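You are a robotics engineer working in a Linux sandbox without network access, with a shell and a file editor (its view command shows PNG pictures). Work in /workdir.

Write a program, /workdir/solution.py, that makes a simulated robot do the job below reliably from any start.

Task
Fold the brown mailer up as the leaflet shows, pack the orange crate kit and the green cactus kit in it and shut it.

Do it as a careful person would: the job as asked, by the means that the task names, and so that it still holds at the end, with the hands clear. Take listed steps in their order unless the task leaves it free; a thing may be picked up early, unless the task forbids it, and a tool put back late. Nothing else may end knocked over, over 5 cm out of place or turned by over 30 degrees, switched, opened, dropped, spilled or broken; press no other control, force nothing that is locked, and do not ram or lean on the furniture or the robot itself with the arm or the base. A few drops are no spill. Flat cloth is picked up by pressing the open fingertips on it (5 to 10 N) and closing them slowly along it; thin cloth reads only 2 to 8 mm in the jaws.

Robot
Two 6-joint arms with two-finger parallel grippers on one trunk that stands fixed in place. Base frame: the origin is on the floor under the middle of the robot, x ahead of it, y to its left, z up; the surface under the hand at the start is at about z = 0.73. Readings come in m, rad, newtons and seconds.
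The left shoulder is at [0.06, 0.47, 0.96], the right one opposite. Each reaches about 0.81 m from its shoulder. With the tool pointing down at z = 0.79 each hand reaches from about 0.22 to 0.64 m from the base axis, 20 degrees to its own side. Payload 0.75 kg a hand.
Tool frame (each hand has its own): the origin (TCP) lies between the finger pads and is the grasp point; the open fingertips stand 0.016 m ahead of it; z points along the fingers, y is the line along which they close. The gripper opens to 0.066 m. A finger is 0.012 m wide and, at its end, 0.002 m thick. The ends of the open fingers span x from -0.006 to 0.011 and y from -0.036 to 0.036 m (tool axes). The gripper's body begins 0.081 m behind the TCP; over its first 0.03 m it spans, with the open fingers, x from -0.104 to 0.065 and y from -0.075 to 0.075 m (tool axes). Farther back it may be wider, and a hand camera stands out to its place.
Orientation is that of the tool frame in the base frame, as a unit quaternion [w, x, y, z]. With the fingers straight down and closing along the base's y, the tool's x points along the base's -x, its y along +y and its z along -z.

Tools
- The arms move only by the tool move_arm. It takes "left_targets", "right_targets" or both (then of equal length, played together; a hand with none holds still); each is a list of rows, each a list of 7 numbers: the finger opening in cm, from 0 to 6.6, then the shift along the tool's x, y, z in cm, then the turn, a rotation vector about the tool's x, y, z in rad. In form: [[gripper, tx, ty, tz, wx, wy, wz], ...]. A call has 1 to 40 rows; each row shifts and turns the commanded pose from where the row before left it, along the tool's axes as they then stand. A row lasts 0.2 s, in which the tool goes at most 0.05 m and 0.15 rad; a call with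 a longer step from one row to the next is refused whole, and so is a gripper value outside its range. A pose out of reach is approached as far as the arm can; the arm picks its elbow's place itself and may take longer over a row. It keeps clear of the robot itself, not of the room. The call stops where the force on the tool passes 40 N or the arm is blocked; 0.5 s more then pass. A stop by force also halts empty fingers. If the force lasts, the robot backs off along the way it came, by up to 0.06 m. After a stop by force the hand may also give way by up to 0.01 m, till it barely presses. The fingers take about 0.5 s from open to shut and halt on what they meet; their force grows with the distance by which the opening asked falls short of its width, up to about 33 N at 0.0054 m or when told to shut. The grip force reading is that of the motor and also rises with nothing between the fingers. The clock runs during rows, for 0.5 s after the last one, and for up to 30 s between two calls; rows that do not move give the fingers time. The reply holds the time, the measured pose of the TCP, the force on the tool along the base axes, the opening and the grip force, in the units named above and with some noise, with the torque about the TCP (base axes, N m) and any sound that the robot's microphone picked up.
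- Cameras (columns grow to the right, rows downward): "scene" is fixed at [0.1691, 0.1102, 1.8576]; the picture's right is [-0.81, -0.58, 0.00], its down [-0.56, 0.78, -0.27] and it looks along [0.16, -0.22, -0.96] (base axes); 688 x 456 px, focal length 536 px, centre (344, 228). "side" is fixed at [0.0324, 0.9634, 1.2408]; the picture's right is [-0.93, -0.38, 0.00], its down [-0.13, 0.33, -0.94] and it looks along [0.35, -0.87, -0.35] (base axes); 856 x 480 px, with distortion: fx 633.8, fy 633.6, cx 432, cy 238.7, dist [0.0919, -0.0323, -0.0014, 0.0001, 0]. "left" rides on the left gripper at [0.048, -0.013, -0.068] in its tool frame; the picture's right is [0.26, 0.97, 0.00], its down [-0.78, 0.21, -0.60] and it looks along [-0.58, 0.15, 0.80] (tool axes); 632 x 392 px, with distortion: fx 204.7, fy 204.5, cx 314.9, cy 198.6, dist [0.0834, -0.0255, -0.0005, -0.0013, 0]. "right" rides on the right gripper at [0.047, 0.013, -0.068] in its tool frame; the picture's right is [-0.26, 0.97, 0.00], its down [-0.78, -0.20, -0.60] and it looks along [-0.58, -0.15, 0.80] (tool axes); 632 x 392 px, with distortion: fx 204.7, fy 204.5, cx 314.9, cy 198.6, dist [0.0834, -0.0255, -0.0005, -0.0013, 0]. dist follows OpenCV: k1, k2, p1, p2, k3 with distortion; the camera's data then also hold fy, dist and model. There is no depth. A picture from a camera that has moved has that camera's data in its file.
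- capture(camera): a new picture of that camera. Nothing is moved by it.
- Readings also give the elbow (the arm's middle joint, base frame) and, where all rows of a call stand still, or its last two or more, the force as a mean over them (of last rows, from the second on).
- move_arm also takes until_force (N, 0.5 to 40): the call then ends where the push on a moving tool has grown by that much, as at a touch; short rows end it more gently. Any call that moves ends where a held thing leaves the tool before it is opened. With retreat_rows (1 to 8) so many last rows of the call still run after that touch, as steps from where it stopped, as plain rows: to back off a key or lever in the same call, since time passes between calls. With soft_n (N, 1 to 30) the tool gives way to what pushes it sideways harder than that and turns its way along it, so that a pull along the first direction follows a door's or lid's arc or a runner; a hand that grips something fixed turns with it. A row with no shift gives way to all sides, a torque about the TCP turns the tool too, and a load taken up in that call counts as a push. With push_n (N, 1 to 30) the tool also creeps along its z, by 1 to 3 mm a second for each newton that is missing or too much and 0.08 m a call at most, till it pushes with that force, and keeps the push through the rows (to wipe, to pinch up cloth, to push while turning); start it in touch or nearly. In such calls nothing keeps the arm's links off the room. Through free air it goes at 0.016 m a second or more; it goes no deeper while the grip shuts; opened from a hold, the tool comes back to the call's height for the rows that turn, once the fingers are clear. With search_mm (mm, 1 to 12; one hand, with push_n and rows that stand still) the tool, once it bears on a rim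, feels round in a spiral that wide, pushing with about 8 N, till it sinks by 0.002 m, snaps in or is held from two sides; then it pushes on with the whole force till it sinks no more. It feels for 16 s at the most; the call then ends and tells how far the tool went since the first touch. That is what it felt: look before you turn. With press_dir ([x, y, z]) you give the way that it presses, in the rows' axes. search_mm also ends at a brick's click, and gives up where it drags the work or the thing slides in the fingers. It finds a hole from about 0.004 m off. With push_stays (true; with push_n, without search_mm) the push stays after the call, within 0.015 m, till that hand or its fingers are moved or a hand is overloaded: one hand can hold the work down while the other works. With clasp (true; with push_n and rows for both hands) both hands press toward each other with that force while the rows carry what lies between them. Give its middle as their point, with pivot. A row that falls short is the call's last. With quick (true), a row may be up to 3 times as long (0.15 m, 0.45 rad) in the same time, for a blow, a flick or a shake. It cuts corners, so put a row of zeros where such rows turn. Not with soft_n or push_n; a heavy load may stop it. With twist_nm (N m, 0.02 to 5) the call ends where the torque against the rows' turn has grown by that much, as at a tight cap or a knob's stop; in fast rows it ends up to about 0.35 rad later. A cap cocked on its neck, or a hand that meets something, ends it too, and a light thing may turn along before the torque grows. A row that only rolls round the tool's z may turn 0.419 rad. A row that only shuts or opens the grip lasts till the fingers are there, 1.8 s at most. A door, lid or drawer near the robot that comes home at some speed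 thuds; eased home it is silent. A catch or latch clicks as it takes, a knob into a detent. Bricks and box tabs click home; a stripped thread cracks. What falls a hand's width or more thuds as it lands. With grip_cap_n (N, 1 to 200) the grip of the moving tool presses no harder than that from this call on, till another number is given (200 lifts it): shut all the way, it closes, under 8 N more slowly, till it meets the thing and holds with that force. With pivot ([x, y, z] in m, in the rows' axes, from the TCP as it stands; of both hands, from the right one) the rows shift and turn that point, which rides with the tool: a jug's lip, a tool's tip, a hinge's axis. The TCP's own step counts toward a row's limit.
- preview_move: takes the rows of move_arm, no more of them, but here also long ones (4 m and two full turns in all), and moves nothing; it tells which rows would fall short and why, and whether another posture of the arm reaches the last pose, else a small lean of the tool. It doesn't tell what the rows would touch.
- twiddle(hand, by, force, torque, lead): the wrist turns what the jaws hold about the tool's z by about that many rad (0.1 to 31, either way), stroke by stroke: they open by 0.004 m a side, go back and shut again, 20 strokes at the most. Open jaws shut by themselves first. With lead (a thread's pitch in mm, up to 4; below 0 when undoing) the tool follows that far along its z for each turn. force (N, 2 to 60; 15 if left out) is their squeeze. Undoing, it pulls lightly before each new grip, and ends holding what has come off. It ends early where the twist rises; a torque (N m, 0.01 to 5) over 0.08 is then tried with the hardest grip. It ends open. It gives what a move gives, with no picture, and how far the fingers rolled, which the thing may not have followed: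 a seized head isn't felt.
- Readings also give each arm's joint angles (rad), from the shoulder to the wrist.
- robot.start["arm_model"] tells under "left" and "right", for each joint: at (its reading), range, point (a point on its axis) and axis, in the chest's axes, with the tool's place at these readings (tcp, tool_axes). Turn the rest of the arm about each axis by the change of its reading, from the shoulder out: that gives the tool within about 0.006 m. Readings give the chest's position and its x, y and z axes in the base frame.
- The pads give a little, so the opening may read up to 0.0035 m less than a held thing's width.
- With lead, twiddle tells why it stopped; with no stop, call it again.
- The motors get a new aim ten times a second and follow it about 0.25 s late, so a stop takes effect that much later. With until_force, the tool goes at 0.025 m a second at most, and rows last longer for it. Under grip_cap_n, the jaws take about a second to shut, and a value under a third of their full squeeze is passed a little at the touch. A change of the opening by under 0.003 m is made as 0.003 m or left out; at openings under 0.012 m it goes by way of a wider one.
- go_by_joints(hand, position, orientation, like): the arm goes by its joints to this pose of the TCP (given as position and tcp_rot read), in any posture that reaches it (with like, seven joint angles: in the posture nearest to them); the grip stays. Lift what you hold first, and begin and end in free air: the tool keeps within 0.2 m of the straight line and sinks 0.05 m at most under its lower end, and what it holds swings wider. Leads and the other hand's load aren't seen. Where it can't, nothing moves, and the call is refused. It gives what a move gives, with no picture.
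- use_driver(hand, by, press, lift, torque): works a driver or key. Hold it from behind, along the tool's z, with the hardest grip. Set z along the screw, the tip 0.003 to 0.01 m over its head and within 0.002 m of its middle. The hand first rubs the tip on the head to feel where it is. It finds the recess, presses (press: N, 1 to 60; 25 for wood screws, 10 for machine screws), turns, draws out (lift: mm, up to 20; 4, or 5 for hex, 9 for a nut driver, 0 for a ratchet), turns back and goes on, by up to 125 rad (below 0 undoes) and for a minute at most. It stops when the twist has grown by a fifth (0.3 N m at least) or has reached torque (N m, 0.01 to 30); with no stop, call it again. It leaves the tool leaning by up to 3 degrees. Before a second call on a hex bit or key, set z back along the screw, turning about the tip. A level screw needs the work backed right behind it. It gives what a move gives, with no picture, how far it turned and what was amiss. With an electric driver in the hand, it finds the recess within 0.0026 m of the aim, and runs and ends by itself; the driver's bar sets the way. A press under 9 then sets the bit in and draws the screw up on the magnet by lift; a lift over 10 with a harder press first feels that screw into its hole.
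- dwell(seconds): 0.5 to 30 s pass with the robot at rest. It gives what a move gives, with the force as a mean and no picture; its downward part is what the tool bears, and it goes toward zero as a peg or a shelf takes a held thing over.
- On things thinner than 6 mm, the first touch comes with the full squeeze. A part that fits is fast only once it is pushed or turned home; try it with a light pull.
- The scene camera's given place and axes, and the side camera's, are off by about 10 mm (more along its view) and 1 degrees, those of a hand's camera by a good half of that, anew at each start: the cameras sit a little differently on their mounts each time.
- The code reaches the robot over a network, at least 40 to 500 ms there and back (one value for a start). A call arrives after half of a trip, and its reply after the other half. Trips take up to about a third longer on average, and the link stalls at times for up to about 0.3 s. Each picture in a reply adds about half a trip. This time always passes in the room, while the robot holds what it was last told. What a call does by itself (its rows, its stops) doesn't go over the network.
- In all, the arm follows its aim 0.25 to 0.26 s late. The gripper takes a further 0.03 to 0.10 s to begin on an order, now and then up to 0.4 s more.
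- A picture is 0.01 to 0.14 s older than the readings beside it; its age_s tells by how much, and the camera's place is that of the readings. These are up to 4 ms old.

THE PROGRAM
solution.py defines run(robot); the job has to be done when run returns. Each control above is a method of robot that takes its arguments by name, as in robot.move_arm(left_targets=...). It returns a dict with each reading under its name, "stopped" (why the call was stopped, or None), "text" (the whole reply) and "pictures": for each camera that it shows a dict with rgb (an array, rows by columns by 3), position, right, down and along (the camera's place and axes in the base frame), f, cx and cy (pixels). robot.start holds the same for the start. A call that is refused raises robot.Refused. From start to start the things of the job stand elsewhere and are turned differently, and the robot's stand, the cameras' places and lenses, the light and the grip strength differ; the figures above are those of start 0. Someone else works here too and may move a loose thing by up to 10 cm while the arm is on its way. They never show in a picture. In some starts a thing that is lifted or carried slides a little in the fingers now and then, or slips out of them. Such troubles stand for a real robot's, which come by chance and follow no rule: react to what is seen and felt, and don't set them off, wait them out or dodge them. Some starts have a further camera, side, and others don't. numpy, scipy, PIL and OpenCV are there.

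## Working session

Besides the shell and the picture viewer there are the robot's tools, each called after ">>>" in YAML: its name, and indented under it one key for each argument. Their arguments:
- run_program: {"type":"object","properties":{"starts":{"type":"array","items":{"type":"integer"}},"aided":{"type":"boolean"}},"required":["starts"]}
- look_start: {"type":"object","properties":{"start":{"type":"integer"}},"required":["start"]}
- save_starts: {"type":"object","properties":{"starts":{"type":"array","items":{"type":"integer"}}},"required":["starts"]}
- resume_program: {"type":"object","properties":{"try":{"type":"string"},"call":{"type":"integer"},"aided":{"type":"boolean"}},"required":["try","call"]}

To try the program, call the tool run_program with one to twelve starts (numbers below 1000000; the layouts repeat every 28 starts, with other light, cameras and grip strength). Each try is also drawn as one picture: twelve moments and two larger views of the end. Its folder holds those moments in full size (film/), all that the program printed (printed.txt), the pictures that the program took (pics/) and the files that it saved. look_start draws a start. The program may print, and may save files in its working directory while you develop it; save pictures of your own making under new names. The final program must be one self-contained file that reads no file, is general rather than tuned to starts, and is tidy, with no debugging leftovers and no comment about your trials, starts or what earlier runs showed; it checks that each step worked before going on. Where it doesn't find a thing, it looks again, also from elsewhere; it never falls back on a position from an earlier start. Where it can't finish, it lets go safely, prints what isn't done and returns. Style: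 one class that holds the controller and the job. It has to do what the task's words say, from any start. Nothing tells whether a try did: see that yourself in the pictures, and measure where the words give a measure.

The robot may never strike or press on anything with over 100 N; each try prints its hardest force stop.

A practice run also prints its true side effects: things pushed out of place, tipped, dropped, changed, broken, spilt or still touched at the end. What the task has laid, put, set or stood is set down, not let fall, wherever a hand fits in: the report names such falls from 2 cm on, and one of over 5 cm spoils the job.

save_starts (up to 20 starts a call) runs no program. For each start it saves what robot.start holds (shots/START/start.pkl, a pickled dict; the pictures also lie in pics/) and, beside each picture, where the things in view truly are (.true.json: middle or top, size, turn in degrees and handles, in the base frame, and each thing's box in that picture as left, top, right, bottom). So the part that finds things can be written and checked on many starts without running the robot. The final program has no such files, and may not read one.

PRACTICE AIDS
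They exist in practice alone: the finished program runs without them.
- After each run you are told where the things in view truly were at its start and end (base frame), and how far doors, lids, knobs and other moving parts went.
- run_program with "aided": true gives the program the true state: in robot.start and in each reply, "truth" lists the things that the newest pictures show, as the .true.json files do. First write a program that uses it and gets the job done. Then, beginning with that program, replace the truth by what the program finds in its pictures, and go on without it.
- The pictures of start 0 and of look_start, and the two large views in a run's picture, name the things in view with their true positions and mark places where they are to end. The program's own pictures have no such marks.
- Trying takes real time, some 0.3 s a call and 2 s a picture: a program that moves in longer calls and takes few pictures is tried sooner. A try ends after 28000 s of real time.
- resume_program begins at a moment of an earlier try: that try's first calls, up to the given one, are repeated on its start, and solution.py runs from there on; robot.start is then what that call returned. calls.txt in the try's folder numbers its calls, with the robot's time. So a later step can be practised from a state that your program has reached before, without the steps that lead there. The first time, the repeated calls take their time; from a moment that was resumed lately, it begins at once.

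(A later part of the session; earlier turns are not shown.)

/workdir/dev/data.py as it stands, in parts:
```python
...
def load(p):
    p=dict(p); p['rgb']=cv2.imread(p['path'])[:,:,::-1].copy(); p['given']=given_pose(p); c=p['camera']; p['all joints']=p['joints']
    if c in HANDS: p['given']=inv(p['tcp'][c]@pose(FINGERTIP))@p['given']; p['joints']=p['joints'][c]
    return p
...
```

```bash
cd /workdir && cat src/p_blank.py src/q_kits.py; sed -n 1,75p src/r_walls.py
```

```text
VIEWS = [((120, 0, 170), 180, 90, 45), ((150, 40, 60), 180, 90, 0), ((130, 90, 70), 180, 85, -55),
         ((110, 30, 75), 205, 58, 50), ((140, 30, 60), 180, 85, 130), ((120, 30, 85), 95, 62, 40)]


# Where the hands wait so that the table shows from above.
ASIDE = [(400, -30, 200), (520, -90, 220), (190, -30, 260)]


def centred(yaw):
    """The flat blank, turned to this yaw, between the robot and the leaflet; while askew, farther from the mat."""
    outline = np.vstack([corners(name) for name in PANELS]) @ rot([0, 0, yaw]).T
    middle = [0.421, WORK[1, 3] - 0.035 * min(abs(wrap(yaw - rad(-90))) / rad(25), 1), TABLE]
    return pose(middle - (outline.min(0) + outline.max(0)) * [0.5, 0.5, 0], rot([0, 0, yaw]))


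class Blank:
    def step_aside(self, *hands, place=ASIDE[0]):
        self.fly(gap=OPEN, rest=1, **{h: self.spot(h, place, 180, 85, 0, WORK) for h in hands})

    def find_mailer(self):
        """Searches the whole table for the flat blank."""
        for place in ASIDE:
            self.step_aside(*HANDS, place=place)
            for camera in ("scene", *HANDS):
                picture = self.capture(camera)
                self.state[PART["mailer"]] = self.find_blank(picture, True)[1:]
                self.doubt(0.03, 5)
                if self.measure_flat(picture) > ALIKE:
                    return True
        return False

    def viewpoints(self, hand):
        """The poses for calibrating a hand, as far over toward the blank as it gets with ease."""
        way = np.clip(apply(self.mailer(), mm(0, 55, 0)) - apply(WORK, mm(0, 55, 0)), mm(-20, -220, 0), mm(40, 40, 0))
        frames = [[shifted(self.spot(hand, *view, WORK), share * way) for view in VIEWS] for share in np.linspace(1, 0, 9)]
        return next((some for some in frames if all(self.at_ease(hand, frame) for frame in some)), frames[-1])

    def calibrate(self):
        """Learns how the arms and cameras differ from their readings, from views of the flat blank."""
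        pictures = [self.capture("scene")]
        for left, right in zip(*map(self.viewpoints, HANDS)):
            self.fly(gap=OPEN, rest=2, left=left, right=right)
            pictures += [self.capture(h) for h in HANDS]
        for hand in HANDS:
            self.measure_fingers([p for p in pictures if p["camera"] == hand])
        matched = {"scene": 0, "left": 0, "right": 0}
        for picture in sorted(pictures, key=lambda p: ("scene", "right", "left").index(p["camera"])):
            guess = None if matched[picture["camera"]] else self.find_blank(picture, False)[1:]
            likeness = self.measure_flat(picture, guess)
            matched[picture["camera"]] += likeness > ALIKE
            self.note_down(f"{picture['camera'][0]}{likeness:.2f}")
        self.probe(f"calibrated {matched}")
        return min(matched[h] for h in HANDS) >= 3

    def in_place(self):
        distance, angle = apart(self.mailer(), WORK)
        return distance < 0.015 and angle < rad(4)

    def place_blank(self):
        """Slides the flat blank to the middle with one hand, then turns it square under both."""
        for _ in range(10):
            yaw = self.state[PART["mailer"]][2]
            swing = np.clip(wrap(rad(-90) - yaw), -rad(50), rad(50))
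            hub = apply(self.mailer(), mm(0, 55, 3))
            if self.in_place():
                return True
            if apart(self.mailer(), centred(yaw))[0] > 0.04:
                hand = min(HANDS, key=lambda h: norm(hub - self.shoulder[h][:3, 3]))
                self.press_blank({hand: hub}, [centred(yaw)])
            else:
                arm = np.r_[0.075 * ray(90 - np.degrees(swing) / 2), 0]
                self.press_blank({h: hub - SIDE[h] * arm for h in HANDS},
                                 [between(self.mailer(), centred(yaw + share * swing), share) for share in (0.25, 0.5, 0.75, 1)])
        return self.in_place()

    def press_blank(self, points, places):
        """Presses on the flat blank at these points and takes it through these poses."""
        start, down = self.mailer(), np.array([0, 0, -14.0])
        frames = {h: pose(point, self.spot(h, point, 180, 68, 90, WORK)[:3, :3]) for h, point in points.items()}
        self.fly(gap=0, **{h: [raised(frames[h], 90), raised(frames[h], 45)] if h in frames
                           else self.spot(h, (260, 20, 150), 180, 75, 60, WORK) for h in HANDS})
        self.look()
        paths = {}
        for hand, frame in frames.items():
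            point = apply(inv(start), frame[:3, 3])
            track = [pose(apply(place, point), frame[:3, :3]) for place in [self.mailer()] + places]
            pulls = [down - 0.4 * down[2] * (b - a)[:3, 3] / (norm((b - a)[:3, 3]) + 0.0005) for a, b in zip(track, track[1:])]
            paths[hand] = [track[0], (track[0], 0, down)], [(f, 0, p) for f, p in zip(track, pulls[:1] + pulls)]
        self.move(speed=0.06, **{h: path[0] for h, path in paths.items()})
        self.move_in_step({h: path[1] for h, path in paths.items()})
        self.lift(*frames, by=70)
        self.state[PART["mailer"]] = *places[-1][:2, 3], np.arctan2(places[-1][1, 0], places[-1][0, 0])
        self.doubt(0.015, 6)
        self.look()

    def move_in_step(self, paths):
        """Plays equally long lists of key frames so that the hands pass their keys together."""
        rows = {h: [path[0]] for h, path in paths.items()}
        for i in range(1, len(next(iter(paths.values())))):
            count = int(max(apart(path[i - 1][0], path[i][0])[0] for path in paths.values()) / 0.016) + 1
            for hand, path in paths.items():
                rows[hand] += [(between(path[i - 1][0], path[i][0], (n + 1) / count), *path[i][1:]) for n in range(count)]
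        self.move(**rows)
# Where the kits wait: to the left of the blank, or, from the right hand, where the left one can take over.
PARKING = {"left": [(0.345, 0.29), (0.345, 0.41), (0.345, 0.47)], "right": [(0.36, 0.02), (0.35, 0.08), (0.42, -0.03)]}


def kit_grasp(tilt, roll=180):
    """The fingertips on a kit's long sides. A kit's frame lies under its middle, with y along it."""
    return pose(mm(0, -0.2 * tilt, 7), facing(90, 90 - tilt, roll))


class Kits:
    def grasps(self, hand, kit, tilts=(13, -13, 25, -25, 35, -35)):
        """The ways in which a hand can take this kit, the least tilted first: the kit's frame and the grasp in it."""
        ways = [(kit @ pose(rotation=turn(2, half)), kit_grasp(tilt)) for tilt in tilts for half in (0, 180)]
        return [(k, g) for k, g in ways if self.at_ease(hand, k @ g) and self.at_ease(hand, raised(k @ g, 60))]

    def find_kit(self, name, hand, near):
        """Where a hand's camera sees a kit that should be near a pose; its frame is turned about like that one."""
        likeness, kit = match_kit(name, self.view(hand), near, 0.04)
        expect(likeness > 0.35, f"the {name} kit is not where it was")
        self.kits[name] = min(kit, kit @ pose(rotation=turn(2, 180)), key=lambda k: apart(k, near)[1])
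        return self.kits[name]

    def locate_kit(self, name):
        """Searches the table for a kit, with the hands elsewhere should they hide it."""
        for place in (None, *ASIDE):
            if place:
                self.step_aside("left", place=place)
            for camera, least in (("scene", 0.28), ("left", 0.42), ("right", 0.42)):
                likeness, kit = match_kit(name, self.view(camera), pose([0.42, 0.12, TABLE]), 0.42)
                if likeness > least:
                    self.kits[name] = kit
                    return kit
        raise RuntimeError(f"the {name} kit is not to be seen")

    def packed(self, name):
        """Whether a kit is seen lying on the floor of the box."""
        floor = self.mailer() @ pose([0, 0, CARD])
        for camera in ("scene", *HANDS):
            likeness, kit = match_kit(name, self.view(camera), floor, 0.06)
            if likeness > 0.2 and np.all(np.abs((inv(floor) @ kit)[:2, 3]) < mm(60, 35)):
                self.note_down(f"{camera} {likeness:.2f} {(inv(floor) @ kit)[:2, 3] * 1000}")
                return True
        return False

    def take(self, hand, name, kit, grasp):
        """Takes a kit from the table, after a last look from just above it."""
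        self.fly(gap=OPEN, rest=1, **{hand: [raised(kit @ grasp, 110), raised(kit @ grasp, 45)]})
        seen = self.find_kit(name, hand, kit)
        expect(apart(seen, kit)[1] < 0.4, f"the {name} kit has been turned")
        self.move(speed=0.08, rest=1, **{hand: [raised(seen @ grasp, 28), seen @ grasp]})
        self.grip(hand, 0, 14)
        expect(self.holds(hand, name), f"the jaws missed the {name} kit")
        self.held = hand, name, grasp
        self.move(speed=0.1, **{hand: raised(seen @ grasp, 30)})

    def holds(self, hand, name):
        return abs(self.readings[hand + "_finger_gap"] - KITS[name][1]) < 0.005

    def set_down(self, hand, name, frame):
        """Lowers a kit straight onto its place and opens the jaws a little."""
        self.move(speed=0.08, rest=2, **{hand: raised(frame, -1)})
        expect(self.holds(hand, name), f"the {name} kit slipped out")
        self.grip(hand, KITS[name][1] + 0.007)
        self.held = None

    def put_away(self):
        """After a mishap: sets a kit that is still in the jaws down on a free place."""
        (hand, name, grasp), self.held = self.held, None
        if self.holds(hand, name):
            put = self.parking(hand, name, grasp)
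            self.move(speed=0.1, **{hand: raised(self.goal[hand][0], max(TABLE + 0.1 - self.tip(hand)[2, 3], 0) * 1000)})
            self.fly(**{hand: [raised(put @ grasp, 95), raised(put @ grasp, 30)]})
            self.set_down(hand, name, put @ grasp)

    def parking(self, hand, name, grasp):
        """A free place for a kit that this hand reaches, and from which the left one can take it again."""
        other = self.kits.get(next(k for k in KITS if k != name))
        places = [p for p in PARKING[hand] if other is None or norm(other[:2, 3] - p) > 0.115]
        puts = [pose([*p, TABLE + 0.001], turn(2, yaw)) for p in places for yaw in (-90, -135, -45, 180, 0, 135, 45, 90)]
        put = next((p for p in puts if self.at_ease(hand, p @ grasp) and self.grasps("left", p, [13])), None)
        expect(put is not None, f"there is no place for the {name} kit")
        return put

    def park(self, name):
        """Brings a kit to the left hand's side of the table, clear of the blank."""
        for _ in range(7):
            kit = self.locate_kit(name)
            if kit[1, 3] > 0.26 and 0.3 < kit[0, 3] < 0.4 and self.grasps("left", kit, [13]):
                return True
            hand = next((h for h in HANDS if self.grasps(h, kit)), None)
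            if hand is None:
                self.pull_near(name, kit)
                continue
            kit, grasp = self.grasps(hand, kit)[0]
            put = self.parking(hand, name, grasp)
            self.take(hand, name, kit, grasp)
            # The things on the mat stand higher than the kit is carried: the way leads round its corner.
            corner = between(kit, put, 0.5)
            corner[:2, 3] = min(put[0, 3], kit[0, 3]), np.clip(min(kit[1, 3], 0.14), 0.0, put[1, 3])
            way = [corner] if kit[0, 3] > 0.37 and put[1, 3] > 0.14 else []
            self.fly(**{hand: [raised(k @ grasp, 32) for k in way + [put]]})
            self.set_down(hand, name, put @ grasp)
            self.lift(hand, by=90)
            self.kits[name] = put
            if hand == "right":
                self.step_aside(hand)
        return False

    def park_kits(self):
        self.step_aside(*HANDS)
        far = {name: norm((self.locate_kit(name) - self.shoulder["left"])[:2, 3]) for name in KITS}
        return all(self.park(name) for name in sorted(KITS, key=far.get))

    def pull_near(self, name, kit):
        """Draws a kit that is out of the jaws' reach nearer, under the fingertips."""
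        hand = min(HANDS, key=lambda h: norm((kit - self.shoulder[h])[:2, 3]))
        away = (kit - self.shoulder[hand])[:2, 3]
        heading = np.degrees(np.arctan2(away[1], away[0]))
        middle = kit[:3, 3] + np.r_[-0.008 * unit(away), KITS[name][2] + 0.003]
        ways = [(pose(middle, facing(heading + aside * SIDE[hand], slope, 0)), np.array([-length, 0, 0]))
                for length in (0.13, 0.1, 0.07, 0.045) for slope in (72, 64, 58, 52, 46, 40) for aside in (0, -20, 20, -35, 35)]
        top, way = next(((t, w) for t, w in ways if all(self.at_ease(hand, shifted(t, share * w)) for share in (0, 0.5, 1))
                         and self.at_ease(hand, raised(t, 60))), (None, None))
        expect(top is not None, f"the {name} kit is out of reach")
        self.fly(gap=0.02, rest=1, **{hand: [raised(top, 80), raised(top, 40)]})
        top = shifted(top, (self.find_kit(name, hand, kit) - kit)[:3, 3])
        self.move(speed=0.06, **{hand: [top, (top, None, [0, 0, -7])]})
        self.slide(hand, way)
        self.lift(hand, by=90)
        self.step_aside(hand)

    def bring_box(self):
        """Pushes the finished tray by a side wall, should it no longer stand within both hands' easy reach."""
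        way = PACKING_AT - self.state[PART["mailer"]][:2]
        if norm(way) > 0.025:
            hand = "right" if way[1] > 0 else "left"
            self.hold_rim(hand)
            self.drag(hand, PACKING_AT)
            self.leave_rim(hand)
            self.stand_by(hand)

    def pack(self, name):
        """Lays a kit on the floor of the box, lengthwise from front to back."""
        def put():
            return self.mailer() @ pose(mm(KITS[name][3], 5, 3)) @ grasp

        if name in self.tried and self.packed(name):
            return True
        self.bring_box()
        expect(self.park(name), f"the {name} kit cannot be reached")
        ways = self.grasps("left", self.kits[name], [13])
        kit, grasp = min(ways, key=lambda way: apart(way[0], self.mailer())[1])
        self.take("left", name, kit, grasp)
        self.tried.add(name)
        self.fly(rest=1, left=[self.beside("left", put(), 190, -15, 30), self.beside("left", put(), 190, -40, 88)])
        expect(self.holds("left", name), f"the {name} kit slipped out")
        likeness, kit = match_kit(name, self.look()[1], self.tip("left") @ inv(grasp), 0.016)
        self.note_down(f"held {likeness:.2f} {(grasp @ inv(self.tip('left')) @ kit)[:2, 3] * 1000}")
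        if likeness > 0.3:
            grasp = pose([0, -(grasp @ inv(self.tip("left")) @ kit)[1, 3], 0]) @ grasp
        self.fly(left=self.beside("left", put(), 0, -22, 85))
        self.move(speed=0.08, left=put() @ pose(mm(0, 0, -55)))
        self.set_down("left", name, put())
        self.move(speed=0.1, left=[put() @ pose(mm(0, 0, -50)), self.beside("left", put(), 0, -35, 85)])
        self.fly(left=self.beside("left", put(), 170, -50, 110))
        self.stand_by("left")
        self.look()
        return self.packed(name)
# Where the box stands for its walls, for rolling its sides and for packing: each is limited by the arms' reach.
WALLS_AT, EARS_AT, SIDES_AT, PACKING_AT = (0.378, -0.05), (0.4, -0.04), (0.397, -0.028), (0.365, -0.015)
# Pushing the lid over from behind. By the back wall's angle: the fingertip's radius, azimuth, slope and roll.
PUSH = np.array([(42, 104, 189, 14, 24), (60, 90, 196, 16, 22), (80, 72, 201, 22, 24), (100, 60, 202, 23, 24),
                 (120, 55, 205, 28, 24), (140, 52, 206, 33, 27), (170, 50, 207, 39, 28)], float)


class Walls:
    def lift_lid(self):
        """Bends a wing up as a handle and lifts the lid and the back wall by it."""
        def handle(back, gap=0, depth=22):
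            point = self.on("right", "wing", (76.5 + depth, 180, 1.5), {"back": back, "wing": 90})
            return self.spot("right", point, 90, 84 - 0.62 * back, 0), gap

        key = self.swinger("right", "wing", 183, 90)
        self.fly(gap=OPEN, left=self.spot("left", (100, 100, 120), 160, 70, 70),
                 right=self.spot("right", (150, 120, 90), 180, 79, 90))
        self.hold("left", (40, 170), 150, 57, 60)
        self.fold.update(back=0, lid=0)
        if self.fold["right wing"] < 20:
            self.pry("right", key, 55.5, 80, 9)
            self.fold["right wing"] = 36
        self.fly(gap=OPEN, right=key(75, 45, 15)[0])
        self.look("right wing")
        expect(self.fold["right wing"] > 15, "the wing did not come up")
        self.move(speed=0.15, right=[key(72, 8), key(45, 12)])
        self.move(speed=0.08, right=[key(45, 35, gap=0.06), key(45, 55, gap=0.05), key(45, 70, gap=0.04),
                                     handle(0, 0.02, 30), handle(0, 0.012)])
        self.fold["right wing"] = 90
        expect(self.pinch("right"), "the jaws missed the wing")
        self.lift("left", by=30)
        self.hold("left", (55, -20), 175, 58, 0)
        self.move(speed=0.07, rest=10, right=[handle(a) for a in np.linspace(0, 98, 11)[1:]])
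        self.move(speed=0.07, right=[handle(a) for a in np.linspace(98, 45, 6)[1:]])
        self.grip("right", 0.03)
        self.fold.update({"back": 42, "right wing": 52})
        self.move(right=(handle(45)[0] @ pose(mm(0, 0, -60)), 0.05))
        self.stand_by("right")
        self.look("back", "right wing")
        if self.fold["back"] > 30:
            self.drag("left", WALLS_AT)
        self.lift("left", by=50)
        self.stand_by("left")
        return self.fold["back"] > 30

    def lever_front(self):
        """Starts the front wall: one fingertip stands on the floor while the other squeezes the edge and tilts up."""
        def edge(radius, height):
            return self.swinger("right", "front", 45, -90, 81)(radius, 0, height)[0]

        def tilted(angle, gap=0.065):
            tool = self.spot("right", (0, 0, 0), 90, 87.4 + angle, -90)[:3, :3]
            across = tool[:, 1] * np.sign(tool[:, 1] @ out)
            return pose(pad - across * 0.033 if angle < 0 else pad - out * 0.0655 + mm(0, 0, 3) + across * gap / 2, tool)

        self.fly(gap=OPEN, left=self.spot("left", (170, -20, 110), 180, 80, 0),
                 right=[self.spot("right", (130, -20, 130), 180, 85, 0), self.spot("right", (60, -80, 80), 90, 85, -90),
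                        edge(72.5, 25)])
        self.look()
        self.move(speed=0.04, right=[edge(72.5, -1.5), edge(54.5, -1.5)])
        out, down, tip = self.toward("right", [0, -1, 0]), np.array([0, 0, -19.0]), self.tip("right")
        pad = np.r_[(tip[:3, 3] + tip[:3, 1] * np.sign(tip[:3, 1] @ out) * 0.033)[:2], TABLE]
        self.move(right=[(tilted(-5), OPEN, down / 2), (tilted(-2), OPEN, down), (tilted(0), OPEN, down)])
        for top in (26, 36, 36):
            self.move(grip=9, right=(tilted(0), 0.044, down))
            gap = self.readings["right_finger_gap"]
            self.move(grip=15, spin=0.5, rest=2, right=[(tilted(a, gap), 0.044, down) for a in np.linspace(1.5, top, 7)])
            self.move(spin=0.6, right=[(tilted(top - 14, gap), 0.044, down), (tilted(top - 20), OPEN, down),
                                       (tilted(0), OPEN, down)])
        self.move(grip=200, speed=0.1, right=[tilted(0), shifted(tilted(0), out * 0.008 + mm(0, 0, 50))])
        self.fold["front"] = 23
        self.fly(right=[self.spot("right", (110, -70, 100), 90, 85, -90), self.spot("right", (160, -20, 130), 180, 85, 0)])
        self.look("front")
        return self.fold["front"] > 12
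```

```bash
cd /workdir && dev/LG 110 161 'zzzz' | grep -v "_kit " | cut -c1-150
```

```text
== 0 find the mailer (call 1, 1s, real cpu 0s)
== 1 calibrate the arms (call 4, 7s, real cpu 2s)
   s0.47   r0.57   r0.32   r0.45   r0.42   r0.43   r0.55   l0.46   l0.40   l0.45   l0.59   l0.56   l0.6423   calibrated {'scene': np.int64(1), 'left':
   gauge [-0.7 -1.3 -0.3]
== 2 move the kits aside (call 24, 30s, real cpu 5s)
== 3 lay the blank square (call 40, 57s, real cpu 8s)
44 look7 place_blank>press_blank:1231 q0.21  | 297,-45,-93 
50 look8 place_blank>press_blank:1243 q0.24  | 340,-45,-96 
54 look9 place_blank>press_blank:1231 q0.17  | 340,-45,-96 
60 look10 place_blank>press_blank:1243 q0.18  | 338,-44,-92 
== 4 calibrate the arms (call 61, 84s, real cpu 17s)
   s0.00   r0.00   r0.12   r0.00   r0.49   r0.49   r0.49   l0.00   l0.08   l0.00   l-0.09   l0.46   l0.4880   calibrated {'scene': np.int64(0), 'left'
   gauge [-2.4 -0.9  0.2]
80   mishap: its check failed le-0,-1,-1 g65.8 re0,-0,1 g65.8 | 338,-44,-92 
   s-0.03   r0.00   r0.19   r0.00   r0.49   r0.49   r0.49   l0.00   l0.10   l0.00   l0.42   l0.48   l0.4799   calibrated {'scene': np.int64(0), 'left'
   gauge [-2.5 -0.9  0.1]
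== 5 lift the lid (call 100, 131s, real cpu 25s)
105 look11 lift_lid>hold:1068 q0.18  | 338,-44,-92 
110 look12 lift_lid>pry:1115 q0.17  | 339,-44,-92 
118 look13 lift_lid:1428 q0.18  | 339,-44,-92 rw=38
126 look14 lift_lid>hold:1068 q0.20  | 339,-44,-92 rw=90
135 look15 lift_lid:1443 q0.21 rw~52 | 338,-45,-92 B=37
140 look16 lift_lid>drag:1092 q0.23  | 368,-54,-92 B=34
== 6 lift the front wall (call 143, 192s, real cpu 39s)
147 look17 lever_front:1463 q0.25  | 368,-54,-92 B=34
163 look18 lever_front:1477 q0.29 F~24 lt~-8 | 380,-53,-91 rw=51
== 7 fold the back wall (call 164, 236s, real cpu 43s)
169 look19 fold_back>hold:1068 q0.22 lt~-9 | 380,-53,-91 F=23 B=33 rw=51
179 look20 fold_back:1501 q0.26 B~69 L~-3 | 380,-53,-91 F=23 B=71 rw=51
== 8 fold the front wall (call 180, 266s, real cpu 48s)
185 look21 fold_front>hold:1068 q0.24  | 380,-53,-91 F=23 B=71 L=-6 rw=51
189   press 14 le0,4,2 g25.2 re-3,5,0 g0.0 | 393,-50,-99 F=142 B=69 lfe=-16 rw=51 rfe=-16
193 look22 fold_front:1531 q0.23 B~65 | 393,-50,-99 F=76 B=69 L=-6 rw=51
196   press 20 le1,2,-3 g23.2 re-4,5,0 g0.0 | 393,-50,-99 F=160 B=69 lfe=-74 rw=51 rfe=-74
200 look23 fold_front:1531 q0.21 B~64 | 393,-50,-99 F=91 B=69 L=-6 lfe=-37 rw=51 rfe=-37
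207 look24 fold_front:1538 q0.24 F~92 lt~-8 li~20 | 392,-50,-99 lfe=-37 rw=51 rfe=-37
== 9 fold the right ears (call 208, 309s, real cpu 58s)
213 look25 hold_floor>hold:1068 q0.24  | 392,-50,-99 F=90 B=69 L=-6 lfe=-37 rw=51 rfe=-37
219 look26 hold_floor>drag:1092 q0.23  | 396,-36,-99 F=90 B=67 L=-6 lfe=-37 rw=51 rfe=-37
224 look27 fold_ears>crease:1137 q0.23  | 396,-36,-99 F=90 B=67 L=-6 lfe=-37 rw=51 rfe=-37
235 look28 fold_ears>fold_ear:1581 q0.22 B~63 | 396,-35,-99 F=90 B=66 lfe=-37 rfe=-37
237   ear le-3,-2,1 g26.7 re1,4,-1 g0.0 | 396,-35,-99 F=90 B=82 L=-4 lfe=-37 rfe=-37 rbe=25
238   ear le-3,-2,1 g26.7 re-0,1,-1 g0.0 | 396,-35,-99 F=90 B=73 lfe=-37 rfe=-37 rbe=89
239   ear le-3,-2,1 g26.7 re-4,1,2 g0.0 | 396,-35,-99 F=90 B=66 L=-4 lfe=-37 rfe=-37 rbe=134
240   ear le-3,-2,1 g26.7 re-4,0,1 g0.0 | 396,-35,-99 F=90 B=57 L=-5 lfe=-37 rfe=-37 rbe=165
246 look29 fold_ears>fold_ear:1581 q0.19 B~53 | 396,-35,-99 F=90 B=57 L=-5 lfe=-37 rfe=-37 rbe=84
248   ear le-3,-2,1 g26.7 re-6,4,4 g0.0 | 396,-35,-99 F=90 B=57 L=-5 lfe=-37 rfe=19 rbe=84
249   ear le-3,-2,1 g26.7 re-3,5,2 g0.0 | 396,-35,-99 F=90 B=57 lfe=-37 rfe=78 rbe=84
250   ear le-3,-2,1 g26.7 re-3,6,3 g0.0 | 396,-35,-99 F=84 B=57 lfe=-37 rfe=121 rbe=84
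251   ear le-3,-2,1 g26.7 re-3,8,3 g0.0 | 396,-35,-99 F=80 B=59 L=-5 lfe=-37 rfe=161 rbe=92
259 look30 fold_ears:1566 q0.24 F~80 B~58 lt~-7 li~20 | 396,-35,-99 lfe=-37 rfe=82 rbe=84
== 10 fold the left ears (call 260, 384s, real cpu 74s)
265 look31 hold_floor>hold:1068 q0.22 lt~-8 | 396,-35,-99 F=80 B=59 L=-5 lfe=-37 rfe=82 rbe=84
271 look32 fold_ears>fold_ear:1581 q0.18 B~57 li~20 | 396,-35,-99 F=80 B=59 lfe=-37 rfe=82 rbe=84
273   ear le-9,7,-0 g0.0 re-1,2,1 g26.1 | 396,-35,-99 F=80 B=77 L=-5 lfe=-37 lbe=21 rfe=82 rbe=84
274   ear le-6,3,-3 g0.0 re-1,2,1 g26.1 | 396,-35,-99 F=80 B=75 L=-5 lfe=-37 lbe=81 rfe=82 rbe=84
275   ear le-4,0,-3 g0.0 re-1,2,1 g26.1 | 396,-35,-99 F=80 B=68 L=-5 lfe=-37 lbe=126 rfe=82 rbe=84
276   ear le-3,-3,-4 g0.0 re-1,2,1 g26.1 | 396,-35,-99 F=80 B=59 L=-5 lfe=-37 lbe=162 rfe=82 rbe=84
282 look33 fold_ears>fold_ear:1581 q0.16 B~54 li~21 | 396,-35,-99 F=80 B=59 L=-5 lfe=-37 lbe=82 rfe=82 rbe=84
284   ear le-1,-0,-1 g0.0 re2,4,1 g25.8 | 398,-39,-100 F=82 B=59 L=-5 lfe=4 lbe=82 rfe=82 rbe=84
285   ear le-4,1,-2 g0.0 re2,4,1 g25.8 | 398,-39,-100 F=85 B=59 L=-5 lfe=63 lbe=82 rfe=82 rbe=84
286   ear le-6,3,-2 g0.0 re2,4,1 g26.1 | 398,-39,-100 F=85 B=59 L=-5 lfe=113 lbe=82 rfe=82 rbe=84
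287   ear le-4,5,-1 g0.0 re2,4,1 g26.1 | 398,-39,-100 F=78 B=59 L=-5 lfe=167 lbe=82 rfe=82 rbe=84
295 look34 fold_ears:1566 q0.26 F~78 B~57 lt~-7 li~18 | 398,-38,-100 lfe=85 lbe=82 rfe=82 rbe=84
== 11 fold the right side wall (call 296, 434s, real cpu 83s)
301 look35 hold_floor>hold:1068 q0.26 B~56 lt~-7 li~18 | 398,-38,-100 F=78 B=59 L=-5 lfe=85 lbe=82 rfe=82 rbe=84
307 look36 hold_floor>drag:1092 q0.24 B~56 lt~-7 li~18 | 396,-28,-100 F=78 B=60 L=-6 lfe=85 lbe=82 rfe=82 rbe=83
312 look37 raise_side>pry:1115 q0.21 B~54 lt~-7 | 395,-27,-100 F=78 B=60 lfe=85 lbe=82 rfe=82 rbe=83
323 look38 raise_side:1611 q0.27 B~56 lt~-7 | 396,-22,-99 F=78 B=60 L=-6 lfe=85 lbe=82 ro=34 rt=4 ri=16 rfe=82 rbe=83
326   twist le-4,-4,1 g26.1 re-1,2,1 g2.3 | 396,-22,-99 F=78 B=60 L=-6 lfe=85 lbe=82 ro=5 rt=86 ri=8 rfe=82 rbe=83
333 look39 hold_upright:1657 q0.19 li~19 | 397,-20,-99 F=78 lfe=85 lbe=82 ro=34 rt=46 ri=6 rfe=82 rbe=83
340   front le-2,-0,-3 g37.7 re-0,3,3 g2.3 | 398,-20,-99 tilt1 F=89 B=60 lfe=85 lbe=82 ro=34 rt=45 ri=6 rfe=84 rbe=83
344 look40 hold_upright:1657 q0.19  | 398,-20,-99 tilt1 B=60 L=-6 lfe=85 lbe=82 ro=34 rt=45 ri=6 rfe=84 rbe=83
347   back le-2,-1,0 g2.0 re-1,4,4 g2.3 | 396,-18,-98 tilt1 B=92 lfe=85 lbe=89 ro=32 rt=46 ri=6 rfe=83 rbe=88
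353 look41 let_side_go:1641 q0.20 li~18 lbe~80 rt~57 ri~-7 | 397,-17,-97 F=89 B=92 L=-6 lfe=85 lbe=88 ro=27 rt=43 ri=11
355   closed le-2,-2,0 g1.7 re-2,-1,1 g57.4 | 397,-17,-97 B=92 lfe=85 lbe=88 ro=76 rt=56 ri=18 rw=-4 rfe=88 rbe=89
356   up le-3,-2,0 g1.7 re2,1,-2 g58.0 | 392,-12,-100 B=92 lfe=85 lbe=92 ro=82 rt=63 ri=25 rw=-4 rfe=88 rbe=89
357   in le-4,-1,1 g1.7 re-0,-0,-1 g38.6 [o88.0 t72.1 tab 53.4,9.8] | 392,-12,-100 F=87 B=91 lfe=85 lbe=92 ro=88 rt=72 ri=82 rfe=89 rbe=89
358   in le-0,-4,1 g2.0 re-1,0,-2 g14.8 [o89.5 t71.8 tab 74.2,2.7] | 391,-17,-99 tilt1 F=87 B=91 lfe=85 lbe=90 ro=90 rt=72 ri=102 rfe=90 rbe=90
361   clamped le1,-5,1 g1.7 re1,0,-3 g8.7 [o90.0 t69.7 tab 81.5,2.4] | 390,-19,-98 F=87 B=91 lfe=85 lbe=89 ro=90 rt=70 ri=110 rfe=90 rbe=90
362   rocked le1,-5,1 g1.7 re2,1,-3 g9.3 [o90.4 t70.7 tab 81.5,2.3] | 390,-19,-98 F=87 B=91 lfe=85 lbe=89 ro=90 rt=71 ri=109 rfe=90 rbe=90
365   opened le1,-5,1 g1.7 re3,2,-3 g21.7 [o90.2 t70.1 tab 80.3,2.4] | 391,-19,-98 F=87 B=91 lfe=85 lbe=89 ro=90 rt=70 ri=109 rfe=90 rbe=90
368   clamped le1,-5,1 g1.7 re-0,0,-0 g8.7 [o90.0 t70.0 tab 81.4,2.4] | 391,-19,-98 F=87 B=91 lfe=85 lbe=88 ro=90 rt=70 ri=110 rfe=90 rbe=90
369   rocked le0,-5,1 g1.7 re1,1,-1 g9.6 [o90.4 t72.0 tab 81.5,2.1] | 391,-19,-98 F=87 B=91 lfe=85 lbe=88 ro=90 rt=72 ri=108 rfe=90 rbe=90
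372   opened le0,-6,1 g1.7 re3,3,-4 g21.7 [o90.3 t71.6 tab 80.3,2.2] | 391,-19,-97 F=87 B=91 lfe=85 lbe=88 ro=90 rt=72 ri=108 rfe=90 rbe=90
375   clamped le1,-6,1 g1.7 re-0,0,-0 g8.7 [o89.9 t71.5 tab 81.5,2.2] | 391,-19,-97 F=87 B=91 lfe=85 lbe=88 ro=90 rt=72 ri=109 rfe=90 rbe=90
376   rocked le0,-6,1 g1.7 re1,1,-1 g9.6 [o90.4 t73.1 tab 81.5,2.0] | 392,-19,-97 F=87 B=91 lfe=85 lbe=88 ro=90 rt=73 ri=107 rfe=90 rbe=90
379   opened le0,-6,1 g1.7 re3,2,-3 g21.7 [o90.3 t72.7 tab 80.3,2.0] | 392,-19,-97 F=87 B=91 lfe=85 lbe=88 ro=90 rt=73 ri=106 rfe=90 rbe=90
382   clamped le1,-6,1 g1.7 re0,0,-0 g8.7 [o89.9 t72.7 tab 81.4,2.1] | 392,-20,-97 F=87 B=91 lfe=85 lbe=87 ro=90 rt=73 ri=107 rfe=90 rbe=90
383   rocked le-0,-6,1 g1.7 re0,1,-1 g9.6 [o90.4 t74.2 tab 81.5,1.9] | 392,-19,-97 F=87 B=91 lfe=85 lbe=88 ro=90 rt=74 ri=106 rfe=90 rbe=90
386   opened le-1,-6,1 g1.7 re3,3,-4 g21.7 [o90.3 t73.6 tab 80.3,1.9] | 392,-19,-97 F=87 B=91 lfe=85 lbe=88 ro=90 rt=74 ri=106 rfe=90 rbe=90
389   clamped le0,-6,1 g1.7 re0,0,-0 g9.0 [o89.8 t73.9 tab 81.5,2.0] | 392,-20,-97 F=87 B=91 lfe=85 lbe=87 ro=90 rt=74 ri=106 rfe=90 rbe=90
390   rocked le0,-6,0 g1.7 re1,1,-1 g9.6 [o90.4 t75.4 tab 81.4,1.7] | 392,-20,-97 F=87 B=91 lfe=85 lbe=88 ro=90 rt=75 ri=105 rfe=90 rbe=90
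393   opened le0,-6,1 g1.7 re3,2,-3 g21.7 [o90.3 t74.9 tab 80.3,1.8] | 392,-20,-97 F=87 B=91 lfe=85 lbe=87 ro=90 rt=75 ri=104 rfe=90 rbe=90
396   clamped le0,-6,1 g1.7 re-0,0,-0 g9.0 [o89.8 t75.0 tab 81.5,1.8] | 392,-20,-97 F=87 B=91 lfe=85 lbe=87 ro=90 rt=75 ri=105 rfe=90 rbe=90
397   rocked le-1,-5,1 g1.7 re-0,0,-1 g9.6 [o90.4 t76.6 tab 81.5,1.6] | 392,-19,-97 F=87 B=91 lfe=85 lbe=88 ro=90 rt=77 ri=104 rfe=90 rbe=90
400   opened le-1,-5,1 g1.7 re2,4,-3 g21.7 [o90.3 t75.9 tab 80.3,1.7] | 392,-19,-97 F=87 B=91 lfe=85 lbe=88 ro=90 rt=76 ri=103 rfe=90 rbe=90
405   tamp 4 le-1,-5,1 g1.7 re1,2,1 g0.0 [o90.1 t79.7 tab 80.3,1.2] | 392,-19,-97 B=91 lfe=85 lbe=88 ro=90 rt=80 ri=100 rw=-4 rfe=90 rbe=90
   TEXT tamp:1748 heard: click, click
406   tamp 8 le-1,-5,1 g1.7 re1,2,1 g0.0 [o90.1 t79.8 tab 80.3,1.2] CLICK | 392,-19,-97 B=91 lfe=85 lbe=88 ro=90 rt=80 ri=100 rw=-4 rfe=90 rbe=90
416 look42 fold_side:1796 q0.26 li~19 | 392,-19,-97 F=88 B=91 L=-6 ro=90 rt=80 ri=100 rw=-4 rfe=90 rbe=90
419   clamped le-2,-0,1 g40.9 re0,0,0 g8.4 CLICK | 392,-21,-97 F=88 B=91 L=-6 lfe=85 ro=90 rt=80 ri=100 rw=-4 rfe=90 rbe=90
427 look43 fold_side:1801 q0.26 F~89 B~91 lt~-9 li~19 | 401,-29,-91 lfe=85 lbe=82 ro=90 rt=79 ri=100 rw=-4 rfe=90 rbe=90
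== 12 fold the left side wall (call 428, 608s, real cpu 104s)
433 look44 hold_floor>hold:1068 q0.25  | 401,-29,-91 F=88 B=91 L=-6 lfe=85 lbe=82 ro=90 rt=79 ri=100 rw=-4 rfe=90 rbe=90
442 look45 raise_side:1611 q0.14 lo~37 li~23 | 400,-30,-91 F=88 B=90 L=-7 lfe=85 lbe=82 ro=90 rt=79 ri=101 rw=-4 rfe=90 rbe=90
444   mishap: the jaws missed the side flap le-3,-2,-2 g0.0 re-1,3,2 g25.5 | 400,-30,-91 F=88 B=90 lfe=85 lbe=82 ro=90 rt=79 ri=101 rfe=90 rbe=90
455 look46  q0.25  | 386,-55,-92 lfe=85 lbe=82 ro=90 rt=78 ri=101 rw=-4 rfe=90 rbe=90
460 look47 hold_floor>hold:1068 q0.26  | 375,-69,-94 F=88 B=88 L=-6 lfe=84 lbe=82 ro=90 rt=79 ri=100 rw=-4 rfe=90 rbe=90
   STOPPED drag>slide:1081 stopped in row 3 (right hand): the force on the tool passed its limit at 46 N (the reading
   STOPPED drag>slide:1081 stopped in row 3 (right hand): the force on the tool passed its limit at 40 N (the reading
463   mishap: stopped in row 3 (right hand): the force on the tool passed its limit at 40 N (the readings are from after the stop); the commanded pose
473 look48  q0.28  | 382,-59,-97 lfe=84 lbe=82 ro=90 rt=78 ri=101 rw=-4 rfe=90 rbe=90
478 look49 hold_floor>hold:1068 q0.26  | 382,-59,-97 F=88 B=88 L=-7 lfe=84 lbe=82 ro=90 rt=78 ri=101 rw=-4 rfe=90 rbe=90
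   STOPPED drag>slide:1081 stopped in row 4 (right hand): the force on the tool passed its limit at 40 N (the reading
   STOPPED drag>slide:1081 stopped in row 1 (right hand): the force on the tool passed its limit at 40 N (the reading
481   mishap: stopped in row 1 (right hand): the force on the tool passed its limit at 40 N (the readings are from after the stop); the commanded pose
491 look50  q0.28  | 388,-46,-100 lfe=84 lbe=82 ro=90 rt=78 ri=101 rw=-4 rfe=90 rbe=90
496 look51 hold_floor>hold:1068 q0.25  | 388,-46,-100 F=88 B=88 L=-7 lfe=84 lbe=82 ro=90 rt=78 ri=101 rw=-4 rfe=90 rbe=90
502 look52 hold_floor>drag:1092 q0.27  | 391,-36,-102 F=88 B=88 L=-6 lfe=84 lbe=82 ro=90 rt=78 ri=101 rw=-4 rfe=90 rbe=90
507 look53 raise_side>pry:1115 q0.22  | 390,-36,-102 F=88 B=88 lfe=84 lbe=82 ro=90 rt=78 ri=101 rfe=90 rbe=90
518 look54 raise_side:1611 q0.15 lo~36 li~23 | 389,-37,-102 F=88 B=88 L=-6 lfe=84 lbe=82 ro=90 rt=78 ri=101 rw=-4 rfe=90 rbe=90
520   mishap: the jaws missed the side flap le-0,0,-2 g0.0 re3,-3,2 g25.5 | 389,-37,-102 F=88 B=88 lfe=84 lbe=82 ro=90 rt=78 ri=101 rfe=90 rbe=90
GAVE UP could not fold the left side wall: the jaws missed the side flap
```

```bash
cd /workdir && grep -h "^==" runs/110_start161/log.txt | sed 's/.*call/call/' | tr '\n' ' '; echo; grep -h "^==" runs/110_start153/log.txt | sed 's/.*call/call/' | tr '\n' ' '; ls -l --time-style=full-iso runs/110_*/log.txt | cut -c30-; python3 - <<'EOF'
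import pickle,numpy as np
np.set_printoptions(precision=1,suppress=True,linewidth=170)
L,P=pickle.load(open('runs/110_start140/log.pkl','rb'))
for r in L:
    if r['ncall'] in(142,157): print(r['ncall'],[l for l in r['text'].split('\n') if 'short' in l], r['stopped'])
for st,cs in((150,(97,98,99,115,116,117,118,142,143)),(153,(57,58,59,75,76))):
  L,P=pickle.load(open(f'runs/110_start{st}/log.pkl','rb'))
  for r in L:
    if r['ncall'] in cs:
        print(st,r['ncall'],r['where'],*[f"{h[0]} pos{np.array(r[h+'_position'])*1000} F{np.array(r[h+'_ft_force'])} aim-pos{(r['aim'][h][:3,3]-r[h+'_position'])*1000}" for h in('left','right') if h+'_targets' in r['args']], (r['stopped'] or '')[:30])
EOF
```

```text
call 1, 1s, real 1s cpu 0s) call 4, 7s, real 10s cpu 2s) call 24, 30s, real 58s cpu 5s) call 40, 57s, real 101s cpu 8s) call 61, 84s, real 151s cpu 17s) call 100, 131s, real 223s cpu 25s) call 143, 192s, real 355s cpu 39s) call 164, 236s, real 436s cpu 43s) call 180, 266s, real 489s cpu 48s) call 208, 309s, real 593s cpu 58s) call 260, 384s, real 776s cpu 74s) call 296, 434s, real 901s cpu 83s) call 428, 608s, real 1353s cpu 104s) 
call 1, 1s, real 1s cpu 1s) call 4, 8s, real 11s cpu 2s) call 24, 37s, real 61s cpu 5s) call 52, 92s, real 126s cpu 10s) call 121, 199s, real 318s cpu 41s) 3 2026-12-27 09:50:15.978587702 +0000 runs/110_start140/log.txt
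4 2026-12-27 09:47:35.602580938 +0000 runs/110_start141/log.txt
6 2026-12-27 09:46:14.534577519 +0000 runs/110_start147/log.txt
2 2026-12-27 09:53:27.930595799 +0000 runs/110_start150/log.txt
6 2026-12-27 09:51:44.623868491 +0000 runs/110_start153/log.txt
2 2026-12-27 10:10:39.270639299 +0000 runs/110_start161/log.txt
142 ["right hand out of reach, approached as far as the arm can: row 3 (row 3: the arm would meet the robot's body; short by 0.007 m and 0.0 rad)"] None
157 ["right hand out of reach, approached as far as the arm can: row 1 (row 1: the arm would meet the robot's body; short by 0.006 m and 0.017 rad)"] None
150 97 place_blank>press_blank:1238 l pos[419.7  49.1 736.8] F[-5.3  7.9 19.7] aim-pos[-13.3   6.  -24.6] r pos[ 366.1 -103.4  747.8] F[-2.6 -5.5 21.4] aim-pos[ -8.8  -8.2 -19.2] 
150 98 press_blank>move_in_step:1252 l pos[426.4  40.2 738.6] F[ 2.9 -4.5 -0.6] aim-pos[-69.1 -53.5 -25.4] r pos[ 386.5 -113.   748.2] F[ 6.9  2.4 -0.1] aim-pos[105.3 -66.3 -19.6] stopped in row 5 (left hand): 
150 99 press_blank>move_in_step:1252 l pos[423.5  26.3 737.4] F[ 2.2 -3.2 -1. ] aim-pos[-66.2 -39.6 -24.2] r pos[ 429.3 -128.7  749. ] F[ 5.4  1.9 -0.2] aim-pos[ 62.5 -50.6 -20.4] stopped in row 6 (right hand):
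150 115 place_blank>press_blank:1238 l pos[451.7  28.5 735.7] F[-9.3 10.2 25.5] aim-pos[-10.1   7.5 -25. ] r pos[ 397.8 -124.   747.7] F[-0.9 -4.4 20.8] aim-pos[ -7.2  -6.3 -19.8] 
150 116 press_blank>move_in_step:1252 l pos[448.3  27.6 736.6] F[-8.8  7.9  2.1] aim-pos[-118.9  -65.   -12.6] r pos[ 403.4 -125.8  748.4] F[4.9 2.7 2.2] aim-pos[ 60.5 -80.1 -15.2] stopped in row 5 (right hand):
150 117 press_blank>move_in_step:1252 l pos[365.4 -32.2 736.9] F[12.4 -7.2  4.9] aim-pos[-36.   -5.2 -12.9] r pos[ 454.9 -176.3  748.4] F[-3.5  7.6 12.8] aim-pos[  9.  -29.6 -15.2] 
150 118 press_blank>lift:1074 l pos[385.1 -22.1 810.3] F[  7.3 -10.4  -3.9] aim-pos[ 0.6 -3.7 10.6] r pos[ 452.1 -174.2  814.1] F[ 2.3  1.5 -6.5] aim-pos[ 4.8  1.6 10. ] 
150 142 place_blank>press_blank:1238 l pos[468.9 -11.8 735.6] F[ 1.9 -2.9  1.5] aim-pos[-11.2   6.3 -29.9] r pos[ 413.2 -169.8  750.1] F[-0.5 -0.2  0.5] aim-pos[ -4.6  -2.8 -17.9] stopped in row 6 (right hand):
150 143 place_blank>press_blank:1238 l pos[469.4 -11.2 735.1] F[-1.6  2.4 15.9] aim-pos[-11.7   5.7 -29.4] r pos[ 413.9 -170.   748.5] F[-6.2 -6.4 23.7] aim-pos[ -5.3  -2.6 -16.3] 
153 57 place_blank>press_blank:1238 r pos[ 376.3 -210.3  746.5] F[-3.2 -3.5 15.9] aim-pos[ -6.9  -3.9 -13.2] 
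153 58 press_blank>move_in_step:1252 r pos[ 385.  -176.8  747.4] F[5.5 4.5 0.8] aim-pos[ 23.3 126.7 -17.8] stopped in row 5 (right hand):
153 59 press_blank>move_in_step:1252 l pos[368.  213.2 899.6] F[ 0.  -0.4 -0.5] aim-pos[-0.1 -2.4  3.5] r pos[ 396.3 -153.8  747.2] F[ 5.9  5.7 -1.6] aim-pos[ 12.  103.7 -17.6] stopped in row 3 (right hand):
153 75 place_blank>press_blank:1238 r pos[ 398.6 -164.5  746.9] F[-3.2 -5.  18.5] aim-pos[ -7.3  -0.1 -16. ] 
153 76 press_blank>move_in_step:1252 r pos[423.5 -57.7 747. ] F[ -7.5 -12.3  17.8] aim-pos[-17.3  10.4 -18.1] 
```

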